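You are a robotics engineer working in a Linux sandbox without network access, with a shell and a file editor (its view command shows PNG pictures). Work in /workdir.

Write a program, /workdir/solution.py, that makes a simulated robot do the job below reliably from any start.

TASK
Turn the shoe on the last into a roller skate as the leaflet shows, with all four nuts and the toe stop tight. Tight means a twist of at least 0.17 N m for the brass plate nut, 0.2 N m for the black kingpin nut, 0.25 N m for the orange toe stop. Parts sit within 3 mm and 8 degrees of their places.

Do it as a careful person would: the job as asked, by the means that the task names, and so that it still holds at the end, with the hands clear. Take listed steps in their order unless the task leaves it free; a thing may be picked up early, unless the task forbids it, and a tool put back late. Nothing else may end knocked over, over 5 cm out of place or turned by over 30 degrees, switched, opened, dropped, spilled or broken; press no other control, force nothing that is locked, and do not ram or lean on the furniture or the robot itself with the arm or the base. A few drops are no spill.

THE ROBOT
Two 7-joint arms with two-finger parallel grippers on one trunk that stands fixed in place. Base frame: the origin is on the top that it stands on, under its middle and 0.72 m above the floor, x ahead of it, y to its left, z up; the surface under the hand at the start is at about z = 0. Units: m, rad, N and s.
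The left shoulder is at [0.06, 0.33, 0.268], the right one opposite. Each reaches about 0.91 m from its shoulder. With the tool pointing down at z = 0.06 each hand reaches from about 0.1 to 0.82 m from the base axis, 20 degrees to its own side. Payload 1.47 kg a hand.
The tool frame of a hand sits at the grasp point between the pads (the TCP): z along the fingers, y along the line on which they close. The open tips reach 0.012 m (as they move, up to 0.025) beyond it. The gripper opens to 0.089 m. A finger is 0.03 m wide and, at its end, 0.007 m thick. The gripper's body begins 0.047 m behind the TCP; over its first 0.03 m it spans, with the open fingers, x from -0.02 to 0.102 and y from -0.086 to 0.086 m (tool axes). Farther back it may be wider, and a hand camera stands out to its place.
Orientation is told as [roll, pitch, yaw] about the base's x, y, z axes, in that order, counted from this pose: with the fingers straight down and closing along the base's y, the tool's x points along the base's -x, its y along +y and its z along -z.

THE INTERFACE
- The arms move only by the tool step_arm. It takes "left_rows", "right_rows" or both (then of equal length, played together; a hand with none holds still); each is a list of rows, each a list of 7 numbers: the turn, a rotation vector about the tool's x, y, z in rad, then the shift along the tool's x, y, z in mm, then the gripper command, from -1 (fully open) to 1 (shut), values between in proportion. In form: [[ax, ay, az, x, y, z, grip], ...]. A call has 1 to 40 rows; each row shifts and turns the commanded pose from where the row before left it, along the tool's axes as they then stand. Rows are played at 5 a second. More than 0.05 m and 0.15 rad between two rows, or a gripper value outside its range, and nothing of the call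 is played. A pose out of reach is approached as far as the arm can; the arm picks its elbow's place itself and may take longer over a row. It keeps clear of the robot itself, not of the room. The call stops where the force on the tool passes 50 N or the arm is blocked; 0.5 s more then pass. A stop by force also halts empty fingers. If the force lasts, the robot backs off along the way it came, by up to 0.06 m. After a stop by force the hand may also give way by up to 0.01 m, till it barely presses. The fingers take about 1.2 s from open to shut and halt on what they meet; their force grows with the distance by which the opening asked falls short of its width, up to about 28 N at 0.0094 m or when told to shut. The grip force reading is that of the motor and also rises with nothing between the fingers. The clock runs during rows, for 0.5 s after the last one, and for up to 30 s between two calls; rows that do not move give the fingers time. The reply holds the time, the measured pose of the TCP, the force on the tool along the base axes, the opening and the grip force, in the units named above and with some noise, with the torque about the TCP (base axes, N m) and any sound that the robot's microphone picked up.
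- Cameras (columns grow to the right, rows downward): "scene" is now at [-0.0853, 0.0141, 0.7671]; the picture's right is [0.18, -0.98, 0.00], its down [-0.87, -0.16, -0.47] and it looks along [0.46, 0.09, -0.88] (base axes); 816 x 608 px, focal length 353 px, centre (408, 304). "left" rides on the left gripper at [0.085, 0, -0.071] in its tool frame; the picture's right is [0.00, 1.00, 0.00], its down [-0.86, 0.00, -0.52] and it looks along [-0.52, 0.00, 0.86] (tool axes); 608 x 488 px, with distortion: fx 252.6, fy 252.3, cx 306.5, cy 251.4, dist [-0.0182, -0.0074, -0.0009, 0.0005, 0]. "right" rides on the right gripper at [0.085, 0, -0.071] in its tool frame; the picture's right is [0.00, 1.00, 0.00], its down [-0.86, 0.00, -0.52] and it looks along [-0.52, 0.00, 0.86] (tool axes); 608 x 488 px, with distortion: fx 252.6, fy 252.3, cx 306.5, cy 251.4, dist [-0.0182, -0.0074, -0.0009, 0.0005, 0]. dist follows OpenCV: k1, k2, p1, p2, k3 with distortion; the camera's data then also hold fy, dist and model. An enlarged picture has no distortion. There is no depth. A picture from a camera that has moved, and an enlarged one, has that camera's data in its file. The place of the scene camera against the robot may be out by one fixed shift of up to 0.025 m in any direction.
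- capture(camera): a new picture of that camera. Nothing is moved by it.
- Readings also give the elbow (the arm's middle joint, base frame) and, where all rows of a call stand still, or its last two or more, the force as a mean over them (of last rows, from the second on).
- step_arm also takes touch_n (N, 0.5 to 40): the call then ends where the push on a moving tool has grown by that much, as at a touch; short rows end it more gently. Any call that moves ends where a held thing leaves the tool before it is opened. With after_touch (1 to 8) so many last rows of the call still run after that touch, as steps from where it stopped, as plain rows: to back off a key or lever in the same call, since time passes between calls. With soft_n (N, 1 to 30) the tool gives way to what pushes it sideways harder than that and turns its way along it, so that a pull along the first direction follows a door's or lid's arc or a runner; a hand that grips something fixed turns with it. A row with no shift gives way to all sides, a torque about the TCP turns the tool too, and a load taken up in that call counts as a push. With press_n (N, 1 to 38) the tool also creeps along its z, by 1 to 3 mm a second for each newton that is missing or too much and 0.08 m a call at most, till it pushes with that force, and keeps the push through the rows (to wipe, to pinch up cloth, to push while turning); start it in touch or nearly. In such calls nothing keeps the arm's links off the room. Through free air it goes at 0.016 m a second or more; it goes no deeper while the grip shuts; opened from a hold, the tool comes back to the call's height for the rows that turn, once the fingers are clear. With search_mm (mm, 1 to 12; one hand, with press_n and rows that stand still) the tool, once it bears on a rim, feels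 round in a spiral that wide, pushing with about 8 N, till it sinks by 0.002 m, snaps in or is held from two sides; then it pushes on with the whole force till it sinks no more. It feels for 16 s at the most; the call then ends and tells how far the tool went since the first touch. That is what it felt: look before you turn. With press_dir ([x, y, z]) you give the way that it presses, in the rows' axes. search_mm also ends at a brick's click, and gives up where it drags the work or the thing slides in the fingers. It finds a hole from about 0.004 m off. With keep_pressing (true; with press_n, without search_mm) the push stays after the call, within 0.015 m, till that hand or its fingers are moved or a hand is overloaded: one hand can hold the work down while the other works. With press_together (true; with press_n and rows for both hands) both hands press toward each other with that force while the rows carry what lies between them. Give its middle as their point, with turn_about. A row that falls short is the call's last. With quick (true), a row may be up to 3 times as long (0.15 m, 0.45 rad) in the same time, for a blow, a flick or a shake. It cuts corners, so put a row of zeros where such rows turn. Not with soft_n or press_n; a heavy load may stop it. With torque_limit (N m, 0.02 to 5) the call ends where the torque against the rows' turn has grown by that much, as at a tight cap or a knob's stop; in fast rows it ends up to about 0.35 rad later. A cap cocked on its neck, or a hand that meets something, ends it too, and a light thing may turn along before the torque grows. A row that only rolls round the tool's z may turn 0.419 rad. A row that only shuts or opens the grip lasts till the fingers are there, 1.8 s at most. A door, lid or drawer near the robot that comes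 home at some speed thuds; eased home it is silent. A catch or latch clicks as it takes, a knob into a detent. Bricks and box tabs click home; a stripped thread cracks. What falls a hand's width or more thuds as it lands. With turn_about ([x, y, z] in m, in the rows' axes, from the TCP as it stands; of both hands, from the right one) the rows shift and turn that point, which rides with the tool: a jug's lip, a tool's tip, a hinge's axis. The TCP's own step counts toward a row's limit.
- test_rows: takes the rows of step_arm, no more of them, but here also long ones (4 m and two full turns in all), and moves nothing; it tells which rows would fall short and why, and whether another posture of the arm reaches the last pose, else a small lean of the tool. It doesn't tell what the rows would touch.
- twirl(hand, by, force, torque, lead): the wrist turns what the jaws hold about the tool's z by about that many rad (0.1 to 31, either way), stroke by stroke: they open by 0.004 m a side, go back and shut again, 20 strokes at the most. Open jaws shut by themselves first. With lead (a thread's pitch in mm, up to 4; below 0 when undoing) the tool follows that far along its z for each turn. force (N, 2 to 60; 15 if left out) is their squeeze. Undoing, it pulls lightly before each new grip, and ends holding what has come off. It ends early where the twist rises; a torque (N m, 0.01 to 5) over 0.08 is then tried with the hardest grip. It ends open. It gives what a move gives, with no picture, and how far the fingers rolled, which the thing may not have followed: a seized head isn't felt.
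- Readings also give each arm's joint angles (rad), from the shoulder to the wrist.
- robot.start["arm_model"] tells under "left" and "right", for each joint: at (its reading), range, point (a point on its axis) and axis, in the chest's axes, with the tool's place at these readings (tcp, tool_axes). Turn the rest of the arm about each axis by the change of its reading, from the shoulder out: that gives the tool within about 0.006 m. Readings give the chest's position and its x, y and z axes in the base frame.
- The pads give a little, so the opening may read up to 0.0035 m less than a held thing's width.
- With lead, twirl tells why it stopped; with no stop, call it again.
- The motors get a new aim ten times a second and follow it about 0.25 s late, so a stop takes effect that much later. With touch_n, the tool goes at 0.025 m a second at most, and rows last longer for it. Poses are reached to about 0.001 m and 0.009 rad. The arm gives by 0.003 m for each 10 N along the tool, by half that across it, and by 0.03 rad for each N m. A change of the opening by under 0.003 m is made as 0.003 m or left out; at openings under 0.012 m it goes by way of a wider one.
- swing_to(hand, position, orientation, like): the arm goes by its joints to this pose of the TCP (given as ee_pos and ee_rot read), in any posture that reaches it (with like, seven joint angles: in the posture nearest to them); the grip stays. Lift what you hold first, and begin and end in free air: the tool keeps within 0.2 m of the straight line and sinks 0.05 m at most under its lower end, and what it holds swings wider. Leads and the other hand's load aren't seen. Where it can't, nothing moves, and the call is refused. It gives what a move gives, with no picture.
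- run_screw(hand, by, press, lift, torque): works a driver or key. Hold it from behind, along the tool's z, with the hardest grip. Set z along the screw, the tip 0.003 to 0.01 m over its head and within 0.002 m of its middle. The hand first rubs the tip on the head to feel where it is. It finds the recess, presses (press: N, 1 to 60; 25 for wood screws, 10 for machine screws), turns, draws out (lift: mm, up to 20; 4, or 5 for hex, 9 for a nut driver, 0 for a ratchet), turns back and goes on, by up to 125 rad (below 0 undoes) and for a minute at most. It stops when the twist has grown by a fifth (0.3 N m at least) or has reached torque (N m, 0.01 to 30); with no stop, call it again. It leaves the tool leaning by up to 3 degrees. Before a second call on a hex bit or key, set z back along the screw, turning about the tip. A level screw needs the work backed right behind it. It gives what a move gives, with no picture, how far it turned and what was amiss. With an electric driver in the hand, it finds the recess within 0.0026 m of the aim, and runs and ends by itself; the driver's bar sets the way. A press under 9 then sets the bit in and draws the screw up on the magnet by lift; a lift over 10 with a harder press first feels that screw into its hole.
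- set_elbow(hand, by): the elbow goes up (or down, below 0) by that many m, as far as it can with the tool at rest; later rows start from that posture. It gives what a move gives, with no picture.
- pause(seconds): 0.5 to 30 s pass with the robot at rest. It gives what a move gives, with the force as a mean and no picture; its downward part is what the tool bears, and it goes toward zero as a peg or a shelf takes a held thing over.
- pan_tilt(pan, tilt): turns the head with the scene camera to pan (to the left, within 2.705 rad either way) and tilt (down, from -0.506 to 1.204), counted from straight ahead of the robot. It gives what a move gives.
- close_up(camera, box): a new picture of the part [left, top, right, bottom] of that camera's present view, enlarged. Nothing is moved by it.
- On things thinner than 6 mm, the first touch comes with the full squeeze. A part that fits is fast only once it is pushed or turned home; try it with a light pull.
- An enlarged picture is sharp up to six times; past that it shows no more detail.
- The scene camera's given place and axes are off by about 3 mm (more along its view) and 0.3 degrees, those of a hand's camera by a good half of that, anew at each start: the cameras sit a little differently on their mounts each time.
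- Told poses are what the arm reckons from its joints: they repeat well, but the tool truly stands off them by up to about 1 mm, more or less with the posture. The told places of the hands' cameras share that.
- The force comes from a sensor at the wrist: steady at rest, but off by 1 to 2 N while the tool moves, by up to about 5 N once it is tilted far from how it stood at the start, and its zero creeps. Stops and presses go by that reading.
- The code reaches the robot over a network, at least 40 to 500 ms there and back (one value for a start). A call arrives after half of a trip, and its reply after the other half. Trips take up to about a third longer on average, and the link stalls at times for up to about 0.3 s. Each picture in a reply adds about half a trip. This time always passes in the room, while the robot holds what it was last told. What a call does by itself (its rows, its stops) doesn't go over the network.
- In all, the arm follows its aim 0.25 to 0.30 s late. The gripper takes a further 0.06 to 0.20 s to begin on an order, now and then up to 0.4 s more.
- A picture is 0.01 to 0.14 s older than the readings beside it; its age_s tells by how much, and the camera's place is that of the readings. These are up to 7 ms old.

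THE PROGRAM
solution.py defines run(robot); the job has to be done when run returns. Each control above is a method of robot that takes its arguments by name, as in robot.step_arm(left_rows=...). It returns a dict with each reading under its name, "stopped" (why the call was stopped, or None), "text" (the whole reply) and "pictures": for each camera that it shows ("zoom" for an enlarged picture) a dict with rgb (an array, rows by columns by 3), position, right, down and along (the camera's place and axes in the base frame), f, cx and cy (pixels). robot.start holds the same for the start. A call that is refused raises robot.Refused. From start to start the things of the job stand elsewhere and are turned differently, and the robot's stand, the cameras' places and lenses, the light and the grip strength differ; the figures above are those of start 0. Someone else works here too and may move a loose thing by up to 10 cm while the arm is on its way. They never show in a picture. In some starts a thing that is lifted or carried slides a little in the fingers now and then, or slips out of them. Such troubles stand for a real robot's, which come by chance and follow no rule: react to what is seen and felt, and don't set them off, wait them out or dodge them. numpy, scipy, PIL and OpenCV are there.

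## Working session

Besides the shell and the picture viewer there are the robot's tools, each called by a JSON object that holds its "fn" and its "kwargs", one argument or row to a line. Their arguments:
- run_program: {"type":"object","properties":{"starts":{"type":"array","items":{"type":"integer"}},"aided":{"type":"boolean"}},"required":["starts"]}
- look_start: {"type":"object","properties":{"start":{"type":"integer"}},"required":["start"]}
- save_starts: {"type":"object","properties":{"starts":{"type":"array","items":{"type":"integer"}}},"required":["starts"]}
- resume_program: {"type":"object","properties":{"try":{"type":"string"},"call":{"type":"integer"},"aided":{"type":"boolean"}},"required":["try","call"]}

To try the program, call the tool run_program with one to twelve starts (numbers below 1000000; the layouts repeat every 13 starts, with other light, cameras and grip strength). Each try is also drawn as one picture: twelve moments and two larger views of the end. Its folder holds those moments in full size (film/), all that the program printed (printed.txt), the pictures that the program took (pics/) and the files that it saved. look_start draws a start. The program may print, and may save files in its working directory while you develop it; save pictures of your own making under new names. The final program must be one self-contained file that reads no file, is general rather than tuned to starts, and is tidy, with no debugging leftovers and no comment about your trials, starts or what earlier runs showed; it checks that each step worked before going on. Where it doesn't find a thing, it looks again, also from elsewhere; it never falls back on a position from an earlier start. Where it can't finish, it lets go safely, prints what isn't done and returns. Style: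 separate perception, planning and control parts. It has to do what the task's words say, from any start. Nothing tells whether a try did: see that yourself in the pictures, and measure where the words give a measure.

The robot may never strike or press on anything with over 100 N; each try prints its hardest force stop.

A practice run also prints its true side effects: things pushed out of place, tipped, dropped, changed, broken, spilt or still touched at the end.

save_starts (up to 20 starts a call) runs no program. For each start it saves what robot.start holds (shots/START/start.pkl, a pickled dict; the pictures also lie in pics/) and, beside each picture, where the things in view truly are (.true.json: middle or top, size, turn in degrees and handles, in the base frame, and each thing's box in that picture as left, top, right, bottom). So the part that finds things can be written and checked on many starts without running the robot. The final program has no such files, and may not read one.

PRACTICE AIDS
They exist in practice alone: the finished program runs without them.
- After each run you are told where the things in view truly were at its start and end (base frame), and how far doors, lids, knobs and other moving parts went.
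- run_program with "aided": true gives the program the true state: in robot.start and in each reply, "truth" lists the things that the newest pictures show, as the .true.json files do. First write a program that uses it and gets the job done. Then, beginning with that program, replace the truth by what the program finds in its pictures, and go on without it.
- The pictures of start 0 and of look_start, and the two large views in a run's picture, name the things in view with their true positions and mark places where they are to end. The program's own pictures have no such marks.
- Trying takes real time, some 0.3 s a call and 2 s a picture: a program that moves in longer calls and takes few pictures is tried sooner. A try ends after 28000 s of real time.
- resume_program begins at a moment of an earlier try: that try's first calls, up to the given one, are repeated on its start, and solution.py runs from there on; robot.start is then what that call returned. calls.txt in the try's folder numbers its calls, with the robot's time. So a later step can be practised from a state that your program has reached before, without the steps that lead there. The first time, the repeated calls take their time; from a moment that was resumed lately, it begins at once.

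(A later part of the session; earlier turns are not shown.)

```bash
cd /workdir; cat src/a_geometry.py src/b_kit.py
```

```text
"""Builds a roller skate on the shoe that sits on the last, step by step as the leaflet shows.

Lengths are in mm and angles in degrees, except for joint angles (rad) and at the robot's
interface.  A pose is a 4 x 4 matrix.  The file has five parts: geometry, the kit, perception,
planning and control.
"""
import itertools
from dataclasses import dataclass, field
from functools import cached_property, lru_cache

import cv2
import numpy as np
from scipy.linalg import eigvalsh
from scipy.spatial.transform import Rotation


class Trouble(Exception):
    """Something did not work out; the text says what."""


# =================================================================================================
# Geometry
# =================================================================================================

X, Y, Z = np.eye(3)
DOWN = np.diag([-1.0, 1.0, -1.0, 1.0])      # the tool, pointing down and closing along y


def shift(x=0.0, y=0.0, z=0.0):
    pose = np.eye(4)
    pose[:3, 3] = x, y, z
    return pose


def spin(vector):
    """The turn by a rotation vector in rad."""
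    pose = np.eye(4)
    pose[:3, :3] = cv2.Rodrigues(np.array(vector, float))[0]
    return pose


def turn(axis, degrees):
    return spin(unit(axis) * np.radians(degrees))


def rotation_vector(pose):
    return Rotation.from_matrix(pose[:3, :3]).as_rotvec()


def inverse(pose):
    return np.linalg.inv(pose)


def carry(pose, points):
    """Points given in the frame of a pose, told in the frame that the pose is told in."""
    return np.asarray(points, float) @ pose[:3, :3].T + pose[:3, 3]


def place_of(pose):
    return pose[:3, 3].copy()


def moved_to(pose, place):
    pose = pose.copy()
    pose[:3, 3] = place
    return pose


def length(vectors):
    return np.linalg.norm(vectors, axis=-1)


def unit(vectors):
    vectors = np.asarray(vectors, float)
    return vectors / np.maximum(length(vectors), 1e-9)[..., None]


def angle_between(a, b):
    return np.degrees(np.arccos(np.clip(unit(a) @ unit(b), -1, 1)))


def tilt_of(pose):
    return angle_between(pose[:3, 2], Z)


def heading_of(pose):
    return np.degrees(np.arctan2(pose[1, 0], pose[0, 0]))


def aligning(a, b):
    """The smallest turn that takes direction a to direction b."""
    axis = np.cross(a, b)
    if length(axis) < 1e-9:
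        axis = np.cross(a, X if abs(unit(a)[0]) < 0.9 else Y)
    return turn(axis, angle_between(a, b))


def facing(pose, way):
    """The pose, or the same turned over, whichever has its z axis more along a way."""
    return pose if pose[:3, 2] @ way >= 0 else pose @ turn(X, 180)


def gap_between(a, b):
    """How far apart two poses are: (mm, degrees)."""
    return length(a[:3, 3] - b[:3, 3]), np.degrees(length(rotation_vector(inverse(a) @ b)))


def spaced(low, high, step):
    """The middles of the pieces that a stretch falls into, each a step long at the most."""
    count = max(1, int(np.ceil(abs(high - low) / step)))
    return low + (high - low) * (np.arange(count) + 0.5) / count


class Solid:
    """A solid in a frame of its own.

    Its edges are told as rows of a point, the tangent and the normals of the two faces that meet.
    """

    def __init__(self, frame):
        self.frame, self.back = frame, inverse(frame)

    def placed(self, rows):
        rows = np.reshape(rows, (-1, 4, 3)) @ self.frame[:3, :3].T
        rows[:, 0] += self.frame[:3, 3]
        return rows

    def limbs(self, eye, step):
        """The edges along which round faces turn away from an eye."""
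        return self.placed([])


class Prism(Solid):
    """A solid between two heights, over a polygon whose corners run anticlockwise."""

    def __init__(self, corners, z, frame=np.eye(4)):
        super().__init__(frame)
        self.corners, self.z = np.array(corners, float), z
        self.low, self.high = np.r_[self.corners.min(0), z[0]], np.r_[self.corners.max(0), z[1]]

    def covers(self, points):
        x, y = points[..., 0, None], points[..., 1, None]
        (x0, y0), (x1, y1) = self.corners.T, np.roll(self.corners, -1, 0).T
        crossing = ((y0 > y) != (y1 > y)) & (x < x0 + (y - y0) * (x1 - x0) / (y1 - y0 + 1e-12))
        return crossing.sum(-1) % 2 == 1

    def holds(self, points):
        points = carry(self.back, points)
        inside = ((points > self.low) & (points < self.high)).all(-1)
        inside[inside] = self.covers(points[inside])
        return inside

    def creases(self, step):
        corners = np.c_[self.corners, 0 * self.corners[:, 0]]
        sides = np.roll(corners, -1, 0) - corners
        normals, rows = np.cross(unit(sides), Z), []
        for corner, side, normal, last in zip(corners, sides, normals, np.roll(normals, 1, 0)):
            rows += [[corner + z * Z, Z, last, normal] for z in spaced(*self.z, step)]
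            rows += [[corner + share * side + z * Z, unit(side), normal, face]
                     for share in spaced(0, 1, step / length(side)) for z, face in zip(self.z, (-Z, Z))]
        return self.placed(rows)

    def skin(self, step):
        """Points all over the surface."""
        rim = np.concatenate([np.linspace(a, b, int(np.ceil(length(b - a) / step)), endpoint=False)
                              for a, b in zip(self.corners, np.roll(self.corners, -1, 0))])
        face = np.stack(np.meshgrid(*(spaced(self.low[i], self.high[i], step) for i in (0, 1))), -1).reshape(-1, 2)
        layers = [(rim, z) for z in np.linspace(*self.z, 1 + int(np.ceil(np.ptp(self.z) / step)))]
        layers += [(face[self.covers(face)], z) for z in self.z]
        return carry(self.frame, np.concatenate([np.c_[points, np.full(len(points), z)] for points, z in layers]))


class Box(Prism):
    """A solid between limits in x, y and z."""

    def __init__(self, x, y, z):
        (x0, x1), (y0, y1) = sorted(x), sorted(y)
        super().__init__([(x0, y0), (x1, y0), (x1, y1), (x0, y1)], sorted(z))

    def holds(self, points):
        return ((points > self.low) & (points < self.high)).all(-1)


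class Lathe(Solid):
    """A solid turned about the z axis, from (radius, height) pairs, bottom to top."""

    def __init__(self, profile, frame=np.eye(4), bore=0.0):
        super().__init__(frame)
        self.profile, self.bore = np.array(profile, float), bore
        self.corners = np.vstack([[bore, self.profile[0, 1]], self.profile, [bore, self.profile[-1, 1]]])
        self.normals = unit(np.roll(self.corners, -1, 0) - self.corners)[:, ::-1] * (1, -1)

    def holds(self, points):
        x, y, z = np.moveaxis(carry(self.back, points), -1, 0)
        radius = np.hypot(x, y)
        return (radius < np.interp(z, *self.profile.T[::-1], left=-1, right=-1)) & (radius >= self.bore)

    def swept(self, angles, point, tangent, first, second):
        """Edge rows from (radius, height) vectors; with no tangent they run round the axis."""
        outward = np.stack([np.cos(angles), np.sin(angles), 0 * angles], -1)
        point, first, second = (v[..., :1] * outward + v[..., 1:] * Z for v in (point, first, second))
        along = np.cross(Z, outward) if tangent is None else tangent[0] * outward + tangent[1] * Z
        return self.placed(np.stack([point, along, first, second], 1))

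    def creases(self, step):
        return np.concatenate([
            self.swept(spaced(0, 2 * np.pi, min(step / corner[0], 0.4)), corner, None, last, normal)
            for corner, normal, last in zip(self.corners, self.normals, np.roll(self.normals, 1, 0)) if corner[0]])

    def limbs(self, eye, step):
        x, y, z = carry(self.back, eye)
        rows = [self.placed([])]
        for low, high, normal in zip(self.corners[1:-2], self.corners[2:-1], self.normals[1:-2]):
            cosine = (normal @ low - normal[1] * z) / max(normal[0] * np.hypot(x, y), 1e-9)
            if abs(cosine) < 0.95:
                points = low + spaced(0, 1, step / length(high - low))[:, None] * (high - low)
                for sign in (-1, 1):
                    angles = np.full(len(points), np.arctan2(y, x) + sign * np.arccos(cosine))
                    rows.append(self.swept(angles, points, unit(high - low), normal, normal))
        return np.concatenate(rows)

    def skin(self, step):
        rows = []
        for low, high, normal in zip(self.corners[:-1], self.corners[1:], self.normals):
            for point in np.linspace(low, high, int(np.ceil(length(high - low) / step)), endpoint=False):
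                angles = spaced(0, 2 * np.pi, min(step / max(point[0], 1e-3), 0.8))
                rows.append(self.swept(angles, point, None, normal, normal)[:, 0])
        return np.concatenate(rows)


class Shape:
    """Solids that make up one rigid thing; step is the spacing of the points along its edges."""

    def __init__(self, *solids, step=2.0):
        self.solids, self.step = solids, step

    def holds(self, points):
        inside = ((points > self.skin.min(0) - 1) & (points < self.skin.max(0) + 1)).all(-1)
        inside[inside] = np.any([solid.holds(points[inside]) for solid in self.solids], axis=0)
        return inside

    @cached_property
    def skin(self):
        return np.concatenate([solid.skin(2 * self.step) for solid in self.solids])

    @cached_property
    def creases(self):
        rows = np.concatenate([solid.creases(self.step) for solid in self.solids])
        points, _, first, second = rows.transpose(1, 0, 2)
        flush = self.holds(points + 0.2 * first - 0.1 * second) | self.holds(points + 0.2 * second - 0.1 * first)
        return rows[~flush]

    def edges(self, eye, screens=()):
        """Points and tangents of the edges that an eye sees past some (shape, pose) screens."""
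        towards = unit(eye - self.creases[:, 0])
        first, second = (np.sum(self.creases[:, i] * towards, 1) for i in (2, 3))
        sharp = np.sum(self.creases[:, 2] * self.creases[:, 3], 1) < 0.78
        shown = (np.maximum(first, second) > 0) & (sharp | (np.minimum(first, second) < 0))
        rows = np.concatenate([self.creases[shown], *(solid.limbs(eye, self.step) for solid in self.solids)])
        rows = rows[self.in_sight(rows[:, 0] + 0.2 * (rows[:, 2] + rows[:, 3]), eye, screens)]
        return rows[:, 0], rows[:, 1]

    def in_sight(self, points, eye, screens=()):
        return ~screened(points, eye, [(self, np.eye(4)), *screens])


def screened(points, eye, screens):
    """Which points are hidden from an eye by any of some (shape, pose) pairs."""
    distances = length(eye - points)[:, None] - 35
    reach = np.minimum(np.r_[np.arange(0.6, 7, 0.57) ** 2, np.arange(54, distances.max(initial=0), 9)], distances)
    rays = points[:, None] + unit(eye - points)[:, None] * reach[..., None]
    hidden = np.zeros(len(points), bool)
    for shape, pose in screens:
        hidden |= shape.holds(carry(inverse(pose), rays)).any(1)
    return hidden


# =================================================================================================
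# The kit: the shapes of the parts, of the shoe on its board and of the hand
# =================================================================================================

@dataclass(frozen=True, eq=False)
class Part:
    name: str
    shape: Shape
    width: float            # where the jaws take it
    colour: tuple           # the ranges of its hue, saturation and value
    bite: float             # how far the fingertips reach past the place where it is taken
    count: int = 2
    twist: float = 0.0      # N m that count as tight

    @cached_property
    def size(self):
        return length(self.shape.skin).max()


def tube(diameter, low, high, frame=np.eye(4), hole=0.0):
    return Lathe([(diameter / 2, low), (diameter / 2, high)], frame, hole / 2)


def pin(diameter, low, high, x):
    radius = diameter / 2
    return Lathe([(radius, low), (radius, high - 2), (radius - 1.2, high)], shift(x))


def ring(name, diameter, height, hole, colour, bite, **more):
    shape = Shape(tube(diameter, -height / 2, height / 2, hole=hole), step=1.5)
    return Part(name, shape, diameter, colour, bite, **more)


def colour(hue=(-40, 320), saturation=(0, 1), value=(45, 999)):
    return hue, saturation, value


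def rounded(x, y, radius):
    """The corners of a rectangle with rounded ends."""
    middles = [(x[1] - radius, y[1] - radius), (x[0] + radius, y[1] - radius),
               (x[0] + radius, y[0] + radius), (x[1] - radius, y[0] + radius)]
    return [np.add(middle, radius * turn(Z, 90 * quarter + angle)[:2, 0])
            for quarter, middle in enumerate(middles) for angle in np.linspace(0, 90, 5)]


# The shoe's frame lies on the sole, midway between its studs, with x towards the toe.  It is the
# frame of the seated plate, too.
STUD_X, KINGPIN_X, CUP_X, TOE_X = 21.0, 58.0, 86.0, 129.0
STUD_TIP, KINGPIN_TIP, TOE_TIP = 18.0, 57.0, 27.0
TABLE_TOP, BOARD_TOP, SOLE_TOP = 0.0, 11.0, 151.0       # in the robot's frame
BOARD_X, BOARD_Y = (-402.0, 434.0), (-199.0, 99.0)

PLATE = Part("plate", Shape(
    Prism(rounded((-102.5, 147.5), (-20, 20), 16), (0, 6)),
    *(tube(6.5, 6, 6.3, shift(side * STUD_X)) for side in (-1, 1)),          # the holes, as marks
    *(tube(25, 6, 10, shift(side * KINGPIN_X)) for side in (-1, 1)),
    *(pin(8, 10, KINGPIN_TIP, side * KINGPIN_X) for side in (-1, 1)),
    *(tube(17, 6, 18, shift(side * CUP_X), 9) for side in (-1, 1)),
    pin(8, 6, TOE_TIP, TOE_X)), width=40, colour=colour((195, 230), (0.38, 1)), bite=2, count=1)

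# A truck's frame lies in the middle of its axle (y), with x towards the eye for the kingpin.
EYE_X, WHEEL_Y, WHEEL_WIDTH, TRUCK_DROOP = 24.5, 47.0, 29.0, 23.0
WHEEL = [(23, -15), (25.9, -12.1), (26.9, -9), (26.9, 9), (25.9, 12.1), (23, 15)]
TRUCK = Part("truck", Shape(
    *(Lathe(WHEEL, shift(y=side * WHEEL_Y) @ turn(X, 90)) for side in (-1, 1)),
    Prism([(7, -6), (7, 4), (4.5, 7), (-4.5, 7), (-7, 4), (-7, -6)], (-30, 30), turn(X, 90)),
    Prism([(-11, -13.5), (11, -13.5), (30, -6), (-30, -6)], (-7, 7), turn(Z, 90) @ turn(X, 90)),
    tube(25, -11.5, -7.3, shift(EYE_X), 9.2)), width=14, colour=colour((40, 75), (0.42, 1)), bite=2.5)

BRASS = ring("brass nut", 20.7, 12, 6.5, colour((37, 80), (0.16, 1)), 3.5, twist=0.17)
RED = ring("red cushion", 23.8, 12, 9.6, colour((-20, 12), (0.35, 1)), 3)
WHITE = ring("white cushion", 21.8, 12, 9.4, colour(saturation=(0, 0.22), value=(110, 999)), 3)
RETAINER = ring("retainer", 25.6, 5, 9.8, colour(saturation=(0, 0.18), value=(72, 999)), 3.2)
BLACK = ring("black nut", 24.7, 12.6, 8.5, colour(saturation=(0, 0.45), value=(0, 112)), 3.3, twist=0.2)
GREEN = ring("green spacer", 21.6, 10, 9.8, colour((115, 170), (0.28, 1)), 2.5, count=1)
TOE_STOP = Part("toe stop", Shape(tube(25.7, -16, -2.5, hole=8.5), Lathe([(20, -2.5), (21, 11), (17, 14), (8, 16)])),
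                width=41.5, colour=colour((13, 32), (0.45, 1)), bite=5, count=1, twist=0.25)
RINGS = (BRASS, RED, WHITE, RETAINER, BLACK, GREEN)
LARGE = (PLATE, TRUCK, TOE_STOP)
ROUND = (TOE_STOP, *RINGS)
PITCH = 1.0                                              # of the threads


@dataclass(frozen=True, eq=False)
class Seat:
    name: str
    part: Part
    pose: np.ndarray        # in the plate's frame
    entry: float            # how far above the seat the part meets the tip of its pin
    landing: float = 0.0    # how far above the seat a nut comes to rest on its thread
    tips: float = 0.0       # the height of the fingertips that screw it down


def both_ends(part, x, z, *more):
    return [Seat(f"{part.name} at the {end}", part, turn(Z, yaw) @ shift(-x, 0, z), *more)
            for end, yaw in (("heel", 0), ("toe", 180))]


LEAFLET = [Seat("plate", PLATE, np.eye(4), STUD_TIP),
           *both_ends(BRASS, STUD_X, 11.8, 12, 6, 12.8),
           *both_ends(RED, KINGPIN_X, 17.4, 46),
           *both_ends(TRUCK, KINGPIN_X + EYE_X, 36, 33),
           *both_ends(WHITE, KINGPIN_X, 34.1, 29),
           *both_ends(RETAINER, KINGPIN_X, 42.7, 17),
           *both_ends(BLACK, KINGPIN_X, 51.7, 11.5, 8, 49),
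           Seat("green spacer", GREEN, shift(TOE_X, 0, 10.8), 21),
           Seat("toe stop", TOE_STOP, shift(TOE_X, 0, 31.5), 11.5, 6, 38)]

STUDS = Shape(*(pin(6, 0, STUD_TIP, side * STUD_X) for side in (-1, 1)), step=1.0)
SOLE_RIM = np.array([(-125, 0), (-121, -15), (-108, -29), (-90, -37), (-10, -37), (10, -39), (50, -48),
                     (80, -49), (110, -46), (135, -35), (149, -20), (153, -6), (147, 10), (128, 33),
                     (110, 45), (75, 50), (0, 42), (-90, 37), (-108, 29), (-121, 15)])
SOLE = Shape(Prism(SOLE_RIM, (-1, 0)), step=5.0)
FLOOR = BOARD_TOP - SOLE_TOP                             # the board's top in the shoe's frame
SHOE = Shape(Prism(SOLE_RIM * (1.05, 1.16), (FLOOR, 0)),
             Prism(rounded((-100, 110), (-63, 63), 25), (FLOOR, FLOOR + 12)), step=3.5)
PEGS = [(-234.5, -5), (-344.5, -5)]
RESTS = [*(Box((x - 5, x + 5), (-170, -120), (FLOOR, FLOOR + 10)) for x in (-84.5, 105.5)),    # battens
         *(Box((x - 8, x + 8), (-37, -3), (FLOOR, FLOOR + 7.5)) for x in (335, 397))]          # blocks
STANDS = Shape(*RESTS, *(tube(diameter, FLOOR, FLOOR + height, shift(*peg))
                         for peg in PEGS for diameter, height in ((16, 14.5), (7.5, 26))))
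DECKS = [Box((-125, 153), (-42, 42), (-1, 0)), Box((-102, 147), (-20, 20), (0, 6))]      # sole, plate
BOARD = Box(BOARD_X, BOARD_Y, (TABLE_TOP - SOLE_TOP, FLOOR))
BOARD_COLOUR = np.array([122.0, 131.0, 127.0])


class Ground:
    """The table with the board on it, placed by the pose of the shoe."""

    def __init__(self, shoe):
        self.shoe, self.back = shoe, inverse(shoe)

    def over(self, box, points, margin=0.0):
        local = carry(self.back, points)[..., :2]
        return ((local > box.low[:2] - margin) & (local < box.high[:2] + margin)).all(-1)

    def level(self, points, margin=0.0, rests=(*RESTS, *DECKS)):
        """The height of the top under each point."""
        levels = np.full(points.shape[:-1], TABLE_TOP)
        for box in (BOARD, *rests):
            top = SOLE_TOP + box.high[2]
            levels[self.over(box, points, margin) & (points[..., 2] > top - 50)] = top
        return levels

    def outward(self, place):
        """The level direction from the board to a place at or beyond its rim."""
        local = carry(self.back, place)
        return self.shoe[:3, :3] @ unit((local - np.clip(local, BOARD.low + 15, BOARD.high - 15)) * (1, 1, 0))

    def gap(self, shape, pose):
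        """How far a shape could sink from a pose."""
        points = carry(pose, shape.skin)
        return (points[:, 2] - self.level(points, -1.5)).min()


CAMERA_PLACE = np.array([85.0, 0.0, -71.0])              # in the tool's frame
WIDEST_OPENING = 89.0


def finger_reach(opening):
    """How far the fingertips stand out beyond the TCP."""
    return np.sqrt(55.0 ** 2 - (opening / 2 - 9) ** 2) - 30.3


@lru_cache(maxsize=None)
def hand_shape(narrow, wide):
    """The room that the hand takes while its opening goes from narrow to wide."""
    tip, root, inner, outer = finger_reach(narrow), finger_reach(wide), narrow / 2, wide / 2
    finger = [((-15.5, 15.5), (inner, outer + 7), (root - 38, tip)),
              ((-8.5, 8.5), (inner, outer + 14), (root - 38, tip - 9)),
              ((-14.5, 14.5), (inner, outer + 16.5), (root - 44, tip - 38)),
              ((-14.5, 14.5), (min(inner, 15), outer + 22), (root - 49, tip - 44)),
              ((-14.5, 14.5), (min(inner, 10), outer + 34), (-47, tip - 49)),
              ((-8.0, 8.0), (inner, min(outer + 53, 87)), (-90, tip - 59))]
    body = [((-23, 31), (-53, 53), (-90, -46)), ((-38, 38), (-53, 53), (-155, -90)),
            ((-56, -23), (-19, 19), (-122, -78)), ((73, 111), (-22, 22), (-101, -62)),
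            ((31, 80), (-8, 8), (-128, -85)), ((-42, 42), (-42, 42), (-290, -155))]
    return Shape(*(Box(x, np.multiply(y, side), z) for x, y, z in finger for side in (-1, 1)),
                 *(Box(*limits) for limits in body))
```

```bash
cd /workdir; cat src/c1_fitting.py src/c2_finding.py
```

```text
# =================================================================================================
# Perception: pictures, and fitting shapes to their edges
# =================================================================================================

def sample(image, pixels):
    """The image's values at an array (rows, columns, 2) of places between its pixels."""
    return cv2.remap(image, pixels.astype(np.float32), None, cv2.INTER_LINEAR, borderMode=cv2.BORDER_REPLICATE)


def edge_tensor(rgb, blur):
    """Per pixel, two numbers whose product with (cos 2a, sin 2a) is the squared contrast across a."""
    smooth = cv2.GaussianBlur(rgb, (0, 0), blur)
    dx, dy = (cv2.Sobel(smooth, cv2.CV_32F, *order, scale=(1 + blur) / 8) for order in ((1, 0), (0, 1)))
    return np.dstack([(dx * dx - dy * dy).sum(2), 2 * (dx * dy).sum(2)])


def doubled(tangents):
    """(cos 2a, sin 2a) for the directions a across some tangents in a plane."""
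    x, y = unit(tangents).T
    return np.stack([y * y - x * x, -2 * x * y], -1)


def certainty(squared_contrast):
    """From 0 for no edge to 1 for a clear one."""
    contrast = np.sqrt(np.maximum(squared_contrast, 0))
    return contrast ** 1.5 / (contrast ** 1.5 + 30)


class Picture:
    """A picture with its camera; screens are the (shape, pose) pairs known to block the view."""

    def __init__(self, data, camera_error=np.zeros(3), tint=1.0, screens=()):
        self.rgb, self.tint = np.float32(np.asarray(data["rgb"]) * tint), tint
        self.eye = 1000 * np.array(data["position"]) + camera_error
        self.axes = np.array([data["right"], data["down"], data["along"]])
        self.focal = np.array([data["f"], data.get("fy") or data["f"]])
        self.centre = np.array([data["cx"], data["cy"]])
        self.size = np.array(self.rgb.shape[1::-1])
        self.distortion = np.zeros(5) if data.get("dist") is None else np.array(data["dist"])
        self.screens = list(screens)

    @cached_property
    def tensor(self):
        return edge_tensor(self.rgb, np.clip(self.focal[0] / 800, 0.7, 1.5))

    def project(self, points):
        x, y, z = np.moveaxis((points - self.eye) @ self.axes.T, -1, 0)
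        x, y = (np.clip(value / np.maximum(z, 1e-3), -1.8, 1.8) for value in (x, y))
        k1, k2, p1, p2, k3 = self.distortion
        r = x * x + y * y
        gain = 1 + r * (k1 + r * (k2 + r * k3))
        bent = x * gain + 2 * p1 * x * y + p2 * (r + 2 * x * x), y * gain + 2 * p2 * x * y + p1 * (r + 2 * y * y)
        return self.centre - 0.5 + self.focal * np.stack(bent, -1)

    def frames(self, points, margin=2.0):
        pixels = self.project(points)
        return ((pixels > margin) & (pixels < self.size - 1 - margin)).all(-1)

    def shows(self, points):
        return self.frames(points) & ~screened(points, self.eye, self.screens)

    def colours(self, points):
        return sample(self.rgb, self.project(points)[None])[0]

    def onto_level(self, points, height):
        """Where the lines of sight through some points meet a level plane."""
        offsets = points - self.eye
        return self.eye + offsets * (height - self.eye[2]) / offsets[..., 2:]

    def edges_of(self, shape, pose):
        """Points and tangents of the edges that the picture shows of a shape at a pose."""
        back = inverse(pose)
        points, tangents = shape.edges(carry(back, self.eye), [(other, back @ at) for other, at in self.screens])
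        squareness = length(np.cross(tangents, unit(points - carry(back, self.eye))))
        shown = self.frames(carry(pose, points)) & (np.diff(np.cumsum(squareness) // 1, prepend=0) > 0)
        return points[shown], tangents[shown]

    def edge_offsets(self, points, tangents, spread):
        """For each edge point: the direction across it, how far off the picture's edge lies that
        way, and how sure that is."""
        across = unit(np.cross(tangents, points - self.eye))
        pixels = self.project(points)
        steps = np.linspace(-3, 3, 31) * spread
        stride = self.project(points + across) - pixels
        tensor = sample(self.tensor, pixels[:, None] + steps[:, None] * stride[:, None])
        contrast = np.einsum("ijk,ik->ij", tensor, doubled(self.project(points + tangents) - pixels))
        before, middle, after = contrast[:, :-2], contrast[:, 1:-1], contrast[:, 2:]
        peaks = (middle > before) & (middle >= after)
        offsets = steps[1:-1] + 0.1 * spread * (after - before) / np.where(peaks, 2 * middle - before - after, np.inf)
        weights = peaks * certainty(middle) * np.exp(-0.5 * (offsets / spread) ** 2)
        return across, (weights * offsets).sum(1) / (weights.sum(1) + 1e-9), weights.max(1)


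@dataclass
class Fit:
    pose: np.ndarray
    quality: float          # the share of the expected edges that were seen


def fit_shape(shape, start, pictures, doubt=(10, 10, 10, 20, 20, 20), spread=1.5, prior=None):
    """Moves a shape until its edges lie on those of the pictures.

    doubt tells how far the prior pose may be out, along (mm) and about (degrees) its own axes;
    spread tells how far the start's edges may be off (mm).
    """
    prior = start if prior is None else prior
    firmness = np.diag(1 / np.r_[doubt[:3], np.radians(doubt[3:])] ** 2)
    grain = [max(0.3, 0.7 * length(place_of(start) - picture.eye) / picture.focal[0]) for picture in pictures]
    pose, sureness = start, []
    for stage, share in enumerate(np.geomspace(1, 0.15, 12)):
        if stage % 4 == 0:
            edges = [picture.edges_of(shape, pose) for picture in pictures]
        away = inverse(prior) @ pose
        matrix, pull, sureness = firmness.copy(), -firmness @ np.r_[away[:3, 3], rotation_vector(away)], []
        for picture, (points, tangents), finest in zip(pictures, edges, grain):
            if len(points):
                width = max(share * spread, finest)
                points = carry(pose, points)
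                across, offsets, sure = picture.edge_offsets(points, tangents @ pose[:3, :3].T, width)
                rows = np.hstack([across @ prior[:3, :3], np.cross(points - pose[:3, 3], across) @ prior[:3, :3]])
                weights = 0.25 * sure / width ** 2
                matrix += rows.T @ (rows * weights[:, None])
                pull += rows.T @ (weights * offsets)
                sureness.extend(sure)
        step = np.linalg.solve(matrix, pull)
        pose = prior @ moved_to(spin(step[3:]) @ away, away[:3, 3] + step[:3])
    return Fit(pose, sum(sureness) / max(len(sureness), 20))


class TopView:
    """A picture redrawn as if all that it shows lay in one level plane."""

    def __init__(self, picture, middle, reach, pixel):
        self.pixel, count = pixel, int(reach / pixel)
        ticks = pixel * np.arange(-count, count + 1)
        self.points = middle + np.stack(np.meshgrid(ticks, ticks, [0.0]), -1)[:, :, 0]
        coarseness = pixel * picture.focal[0] / length(middle - picture.eye)
        source = cv2.GaussianBlur(picture.rgb, (0, 0), max(0.3, 0.4 * coarseness))
        self.rgb = sample(source, picture.project(self.points))
        self.shown = picture.frames(self.points)

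    def cells(self, points):
        """The (column, row) under each point."""
        return np.rint((points - self.points[0, 0])[..., :2] / self.pixel).astype(int)


def search_shape(shape, poses, picture, reach, pixel):
    """Slides each of some poses sideways to where the picture's edges suit it; the best first."""
    middle = np.mean([place_of(pose) for pose in poses], axis=0)
    outlines = []
    for pose in poses:
        points, tangents = shape.edges(carry(inverse(pose), picture.eye))
        near, far = (picture.onto_level(carry(pose, p), middle[2]) for p in (points, points + tangents))
        outlines.append((near, np.argmax(doubled((far - near)[:, :2]) @ EDGE_WAYS.T, 1)))
    extent = max(np.abs(near - middle).max() for near, _ in outlines)
    view = TopView(picture, middle, reach + extent + 3 * pixel, pixel)
    tensor = edge_tensor(view.rgb, 0.7) * view.shown[..., None]
    layers = [cv2.GaussianBlur(cv2.dilate(certainty(tensor @ way), np.ones((2, 2))), (0, 0), 0.8) for way in EDGE_WAYS]
    count, fits = int(reach / pixel), []
    for pose, (near, ways) in zip(poses, outlines):
        total = sum(layers[way][row - count:row + count + 1, column - count:column + count + 1]
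                    for (column, row), way in zip(view.cells(near), ways))
        row, column = np.unravel_index(total.argmax(), total.shape)
        fits.append(Fit(shift(pixel * (column - count), pixel * (row - count)) @ pose, total.max() / len(near)))
    return sorted(fits, key=lambda fit: -fit.quality)


EDGE_WAYS = np.array([(np.cos(a), np.sin(a)) for a in np.arange(8) * np.pi / 4], np.float32)


# =================================================================================================
# Perception: finding the shoe and the loose parts
# =================================================================================================

@dataclass(eq=False)
class Thing:
    part: Part
    pose: np.ndarray
    quality: float = 1.0                                # how well it was seen
    failed: list = field(default_factory=list)          # the tool poses that did not get it
    setbacks: int = 0                                   # how often it could not be taken

    @property
    def place(self):
        return place_of(self.pose)

    @property
    def points(self):
        return carry(self.pose, self.part.shape.skin)

    @property
    def rough(self):
        """Its place, and its heading if it has one."""
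        return shift(*self.place) @ aligning(Y, Y if self.part in ROUND else self.pose[:3, 1] * (1, 1, 0))

    @property
    def width(self):
        """How far apart it keeps the jaws, if it is a load in the tool's frame."""
        return WHEEL_WIDTH if self.part is TRUCK and abs(self.pose[1, 1]) > 0.7 else self.part.width

    def overlaps(self, other):
        return any(length((a.points - b.place)[:, :2]).min() < 5 for a, b in ((self, other), (other, self)))

    def correct(self, seen):
        """Takes over a new sighting; which end of a ring is its top is known better from before."""
        top = self.pose[:3, 2]
        remembered = self.part in RINGS and abs(seen.pose[:3, 2] @ top) > 0.6
        self.pose, self.quality = facing(seen.pose, top) if remembered else seen.pose, seen.quality


def find_sole(picture, middle, reach):
    """The best match for the rim of the sole, however it is turned."""
    poses = [shift(*middle[:2], SOLE_TOP) @ turn(Z, yaw) for yaw in range(0, 360, 6)]
    fits = [fit_shape(SOLE, fit.pose, [picture], (30, 30, 0.1, 0.1, 0.1, 10), 4)
            for fit in search_shape(SOLE, poses, picture, reach, 3.0)[:6]]
    return max(fits, key=lambda fit: fit.quality)


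def find_studs(picture, shoe):
    """The shoe's pose by its two studs, near an expected one."""
    poses = [shoe @ turn(Z, yaw) @ shift(z=z) for yaw in (-2, 0, 2) for z in (-3.5, 0, 3.5)]
    start = search_shape(STUDS, poses, picture, 12, 0.4)[0].pose
    return fit_shape(STUDS, start, [picture], (10, 10, 10, 0.02, 0.02, 5), 0.8, prior=shoe)


def calibrate(sightings):
    """From (tool, shoe as seen) pairs: the shoe's pose, the camera's error in the tool's frame,
    and how far the sightings disagree."""
    matrix = np.vstack([np.c_[X, Y, -tool[:3, :3]] for tool, _ in sightings])
    seen = np.concatenate([place_of(shoe) - SOLE_TOP * Z for _, shoe in sightings])
    answer = np.linalg.lstsq(matrix, seen, rcond=None)[0]
    along = sum(shoe[:3, 0] for _, shoe in sightings) * (1, 1, 0)
    return shift(*answer[:2], SOLE_TOP) @ aligning(X, along), answer[2:], np.abs(matrix @ answer - seen).max()


def board_tint(picture, ground):
    """The gains that give the board its own colour in a picture, or None if too little shows."""
    points = BOARD.skin(20)
    points = carry(ground.shoe, points[points[:, 2] == FLOOR])
    points = points[picture.shows(points)]
    return BOARD_COLOUR / np.median(picture.colours(points), 0) if len(points) > 40 else None


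def has_colour(part, rgb):
    hue, saturation, value = np.moveaxis(cv2.cvtColor(np.float32(rgb).reshape(-1, 1, 3), cv2.COLOR_RGB2HSV), -1, 0)
    tests = [(low <= measure) & (measure <= high)
             for measure, (low, high) in zip(((hue + 40) % 360 - 40, saturation, value), part.colour)]
    return np.all(tests, axis=0).reshape(np.shape(rgb)[:-1])


def peaks_of(scores, least, apart):
    """The (row, column) of each summit of a map, the highest first."""
    summits = (scores >= least) & (scores == cv2.dilate(scores, np.ones((apart, apart))))
    cells = []
    for cell in sorted(zip(*np.nonzero(summits)), key=lambda cell: -scores[cell]):
        if all(length(np.subtract(cell, other)) > apart / 2 for other in cells):
            cells.append(cell)
    return cells


def in_range(picture, points):
    """Which points a picture shows well enough to tell whether a small part lies there."""
    offsets = points - picture.eye
    return picture.frames(points, 14) & (length(offsets[..., :2]) < -0.9 * offsets[..., 2])


def ground_view(picture, ground):
    """The board and the table around it, as if seen from above."""
    view = TopView(picture, carry(ground.shoe, (np.mean(BOARD_X), np.mean(BOARD_Y), FLOOR + 9)), 540, 2.0)
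    view.shown &= ground.over(BOARD, view.points, 120)
    return view


def sole_view(picture, ground):
    view = TopView(picture, carry(ground.shoe, 9 * Z), 190, 2.0)
    view.shown &= ground.over(DECKS[0], view.points, 5)
    return view


def find_spots(view, least):
    """Places in a top view where something the size of a ring differs from all around it."""
    levels = np.log(cv2.GaussianBlur(view.rgb, (0, 0), 0.7) + 25)
    look = levels - 0.55 * levels.mean(2, keepdims=True)
    differences = []
    for angle in range(0, 360, 20):
        inner, near, far = (np.roll(look, np.rint(turn(Z, angle)[:2, 0] * radius / view.pixel).astype(int), (0, 1))
                            for radius in (7.5, 14.5, 19))
        differences.append(np.maximum(length(inner - near), length(inner - far)))
    scores = cv2.GaussianBlur(np.sort(differences, axis=0)[1:5].mean(0), (0, 0), 0.8) * view.shown
    return [shift(*view.points[cell]) for cell in peaks_of(scores, least, 11)]


def find_patches(part, view):
    """Rough poses of a large part, by where a top view has its colour in its outline."""
    mask = (has_colour(part, view.rgb) & view.shown).astype(np.float32)
    outline = Shape(*part.shape.solids[:2])
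    count = int(1.15 * np.abs(outline.skin).max() / view.pixel) + 6
    cells = view.pixel * np.stack(np.meshgrid(*[np.arange(-count, count + 1)] * 2, [1.0]), -1)[:, :, 0]
    yaws, scores = [0] if part is TOE_STOP else range(0, 180, 10), []
    for yaw in yaws:
        inside = outline.holds(carry(turn(Z, -yaw), cells)).astype(np.float32)
        around = cv2.dilate(inside, np.ones((11, 11))) - cv2.dilate(inside, np.ones((5, 5)))
        scores.append(cv2.filter2D(mask, -1, inside / inside.sum() - around / around.sum()))
    return [shift(*view.points[cell]) @ turn(Z, yaws[np.argmax([layer[cell] for layer in scores])])
            for cell in peaks_of(np.max(scores, axis=0), 0.45, 21)]


def ways_to_lie(part):
    """The turns in which a part may lie, the usual one first."""
    if part is PLATE:
        return [turn(Z, yaw + flip) for yaw in (0, -4, 4) for flip in (0, 180)]
    if part is TRUCK:
        return [turn(Z, yaw + flip) @ turn(Y, droop)
                for droop in (TRUCK_DROOP, 5, 42) for yaw in (0, -7, 7) for flip in (0, 180)]
    leans = [turn(Z, yaw) @ turn(Y, 36) for yaw in range(0, 360, 30)]
    if part is TOE_STOP:
        return [np.eye(4), turn(Y, 180), *leans, *(turn(Z, yaw) @ turn(Y, 90) for yaw in range(0, 360, 20))]
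    return [np.eye(4), *leans, *(turn(Z, yaw) @ turn(Y, 90) for yaw in range(0, 180, 20))]


def rested(part, pose, picture, ground):
    """A pose slid along the line of sight until the part lies on the ground."""
    for _ in range(2):
        pose = moved_to(pose, picture.onto_level(place_of(pose), pose[2, 3] - ground.gap(part.shape, pose)))
    return pose


def colour_share(part, pose, picture):
    """The share of a part's visible surface that has the part's colour, or is all glare."""
    points = part.shape.skin[::1 + len(part.shape.skin) // 400]
    points = carry(pose, points[part.shape.in_sight(points, carry(inverse(pose), picture.eye))])
    colours = picture.colours(points)
    suits = np.maximum(has_colour(part, colours), ((colours / picture.tint).max(1) > 245) * (part is BRASS) * 0.5)
    return np.sum(suits * picture.shows(points)) / max(picture.shows(points).sum(), 1)


def credence(part, fit, pictures):
    """How far a fit is to be believed, by its edges and its colour."""
    if part not in ROUND:
        return fit.quality
    colours = np.mean([min(1, 0.3 + colour_share(part, fit.pose, picture)) for picture in pictures])
    return fit.quality * colours * (1.25 if part in (BRASS, BLACK) else 1)      # knurled rims blur


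def distinctness(shape, pose, picture):
    """From 0 to 1: how far a shape shows whole, with edges every way, and stands out all round."""
    points, tangents = picture.edges_of(shape, pose)
    if len(points) < 5:
        return 0.0
    points, tangents = carry(pose, points), tangents @ pose[:3, :3].T
    sure = picture.edge_offsets(points, tangents, 0.35)[2] + 1e-6
    ways = unit(picture.project(points + tangents) - picture.project(points))
    evenness = eigvalsh((ways * sure[:, None]).T @ ways, ways.T @ ways + 1e-6 * np.eye(2))[0] / sure.mean()
    wholeness = picture.shows(carry(pose, shape.edges(carry(inverse(pose), picture.eye))[0])).mean()

    hull = cv2.convexHull(np.float32(picture.project(carry(pose, shape.skin))))[:, 0]
    round_trip = np.cumsum(length(hull - np.roll(hull, 1, 0)))
    stations = np.linspace(0, round_trip[-1], 36, endpoint=False)
    rim = np.stack([np.interp(stations, round_trip, values, period=round_trip[-1]) for values in hull.T], -1)
    outward = unit(rim - rim.mean(0)) * picture.focal[0] / length(place_of(pose) - picture.eye)
    inner, outer = np.log(sample(picture.rgb, np.stack([rim - 1.3 * outward, rim + 2 * outward])) + 25)
    contrast = np.mean(np.minimum(length(inner - outer) / 0.25, 1) ** 2)
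    return evenness * wholeness * (0.15 + 0.85 * contrast)


def bedded(part, pose, pictures, ground):
    """A fitted pose, corrected by what is known of things that lie on the ground.

    A ring looks alike from both ends.  Its top is taken to face up or, if it lies on its side,
    away from the board that it has toppled off.
    """
    if part in RINGS:
        pose = facing(pose, Z + 0.5 * ground.outward(place_of(pose)))
    if part in ROUND and abs(pose[2, 2]) > np.cos(np.radians(6)):
        pose = shift(*place_of(pose)) @ turn(Y, 0 if pose[2, 2] > 0 else 180)
    gap = ground.gap(part.shape, pose)
    if len(pictures) == 1 and abs(gap) < 7:
        return rested(part, pose, pictures[0], ground)
    return shift(z=-gap) @ pose if -5 < gap < 2.5 else pose


def locate(part, rough, pictures, ground, reach=12.0):
    """The part as it lies near a rough pose, by one picture or more."""
    last, pixel = pictures[-1], 0.6 if part in RINGS else 1.2
    poses = [rested(part, rough @ way, last, ground) for way in ways_to_lie(part)]
    starts = [(fit, (4, 4, 4, 15, 15, 15), 0.9) for fit in search_shape(part.shape, poses, last, reach, pixel)[:3]]
    if part is not TRUCK:
        flat = search_shape(part.shape, poses[:1] if part in ROUND else poses, last, reach, pixel)[:2]
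        starts += [(fit, (4, 4, 0.5, 0.2, 0.2, 3), 1.0) for fit in flat]
    things = []
    for start, doubt, trust in starts:
        fit = fit_shape(part.shape, rested(part, start.pose, last, ground), pictures, doubt, 2.5 * pixel)
        if part in RINGS:
            trust *= max(distinctness(part.shape, fit.pose, picture) for picture in pictures)
            trust *= np.interp(abs(ground.gap(part.shape, fit.pose)), (3, 7), (1.2, 0.9))
        things.append(Thing(part, bedded(part, fit.pose, pictures, ground), trust * credence(part, fit, pictures)))
    return max(things, key=lambda thing: thing.quality)


def identify(parts, rough, pictures, ground):
    """Which of some parts lies at a rough pose, and how; None if none of them does."""
    around = carry(rough, [turn(Z, angle)[:3, 0] * radius for angle in range(0, 360, 15) for radius in (5, 7, 9)])
    colours = pictures[-1].colours(around)
    things = [locate(part, rough, pictures, ground, 13 if part in RINGS else 15) for part in parts
              if part in LARGE or has_colour(part, colours).mean() > (0.03 if part is BRASS else 0.15)]
    return max((thing for thing in things if thing.quality > 0.36), key=lambda thing: thing.quality, default=None)


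def find_in_hand(load, tool, picture):
    """A load as it really sits between the jaws, in the tool's frame."""
    part, expected = load.part, tool @ load.pose
    closing = np.abs(load.pose[1, :3])

    def fit(start, way, angle):
        doubt = np.r_[0.3 + way * (1 - closing), 0.5 + angle * closing + 5 * Y * (part is TRUCK)]
        return fit_shape(part.shape, start, [picture], doubt, 1.2 if part in RINGS else 2.0, prior=expected)

    angles = np.arange(-4, 5) * min(10, 400 / part.size)
    slid = search_shape(part.shape, [expected @ turn(closing, angle) for angle in angles], picture, 10,
                        0.5 if part in RINGS else 1.0)
    firm = fit(expected, 0.6, 2)
    loose = max((fit(start.pose, 4, 20) for start in slid[:3]), key=lambda fit: fit.quality)
    best = loose if loose.quality > max(firm.quality + 0.08, 0.4) else firm
    pose = inverse(tool) @ best.pose
    return Thing(part, moved_to(pose, place_of(pose) * (1, 0, 1)), best.quality)


def find_on_pin(seat, place, picture):
    """The part as it sits on the pin of its seat, at whatever height."""
    things = []
    for height in np.arange(0, seat.entry + 1, 3):
        fit = fit_shape(seat.part.shape, shift(z=height) @ place, [picture], (0.6, 0.6, 2, 2, 2, 2), 1.2)
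        things.append(Thing(seat.part, fit.pose, credence(seat.part, fit, [picture]) * (1.15 if height == 0 else 1)))
    return max(things, key=lambda thing: thing.quality)


class Scene:
    """What is known of the shoe, of what is fitted to it and of the loose parts."""

    def __init__(self, shoe, shoulders):
        self.shoe = shoe
        self.plate = np.eye(4)              # in the shoe's frame
        self.fitted, self.loose = [], []
        self.trunk = Shape(tube(110, 0, 700), *(tube(diameter, 0, height, shift(*at[:2])) for at in shoulders
                                                for diameter, height in ((126, 330), (160, 26))), step=7)

    @property
    def ground(self):
        return Ground(self.shoe)

    @property
    def skate(self):
        return self.shoe @ self.plate

    def place_for(self, seat):
        return self.skate @ seat.pose

    def wanted(self, part):
        return part.count - sum(seat.part is part for seat in self.fitted)

    def lying(self, part):
        return [thing for thing in self.loose if thing.part is part]

    def missing(self, part):
        return sum(thing.setbacks < 2 for thing in self.lying(part)) < self.wanted(part)

    def add(self, thing):
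        """Notes a thing.  Of two that would lie in one another, the larger or better seen one stays."""
        def rank(thing):
            return thing.part.size * (thing.part in LARGE), thing.quality

        rivals = [other for other in self.loose if thing.overlaps(other)]
        if all(rank(thing) > rank(rival) for rival in rivals):
            self.loose = [other for other in self.loose if other not in rivals] + [thing]

    def solids(self, things):
        """(shape, pose) pairs of all that stands fast and of some loose things."""
        return [(self.trunk, np.eye(4)), (STANDS, self.shoe), (SHOE, self.skate), (STUDS, self.skate),
                *((seat.part.shape, self.place_for(seat)) for seat in self.fitted),
                *((thing.part.shape, thing.pose) for thing in things)]
```

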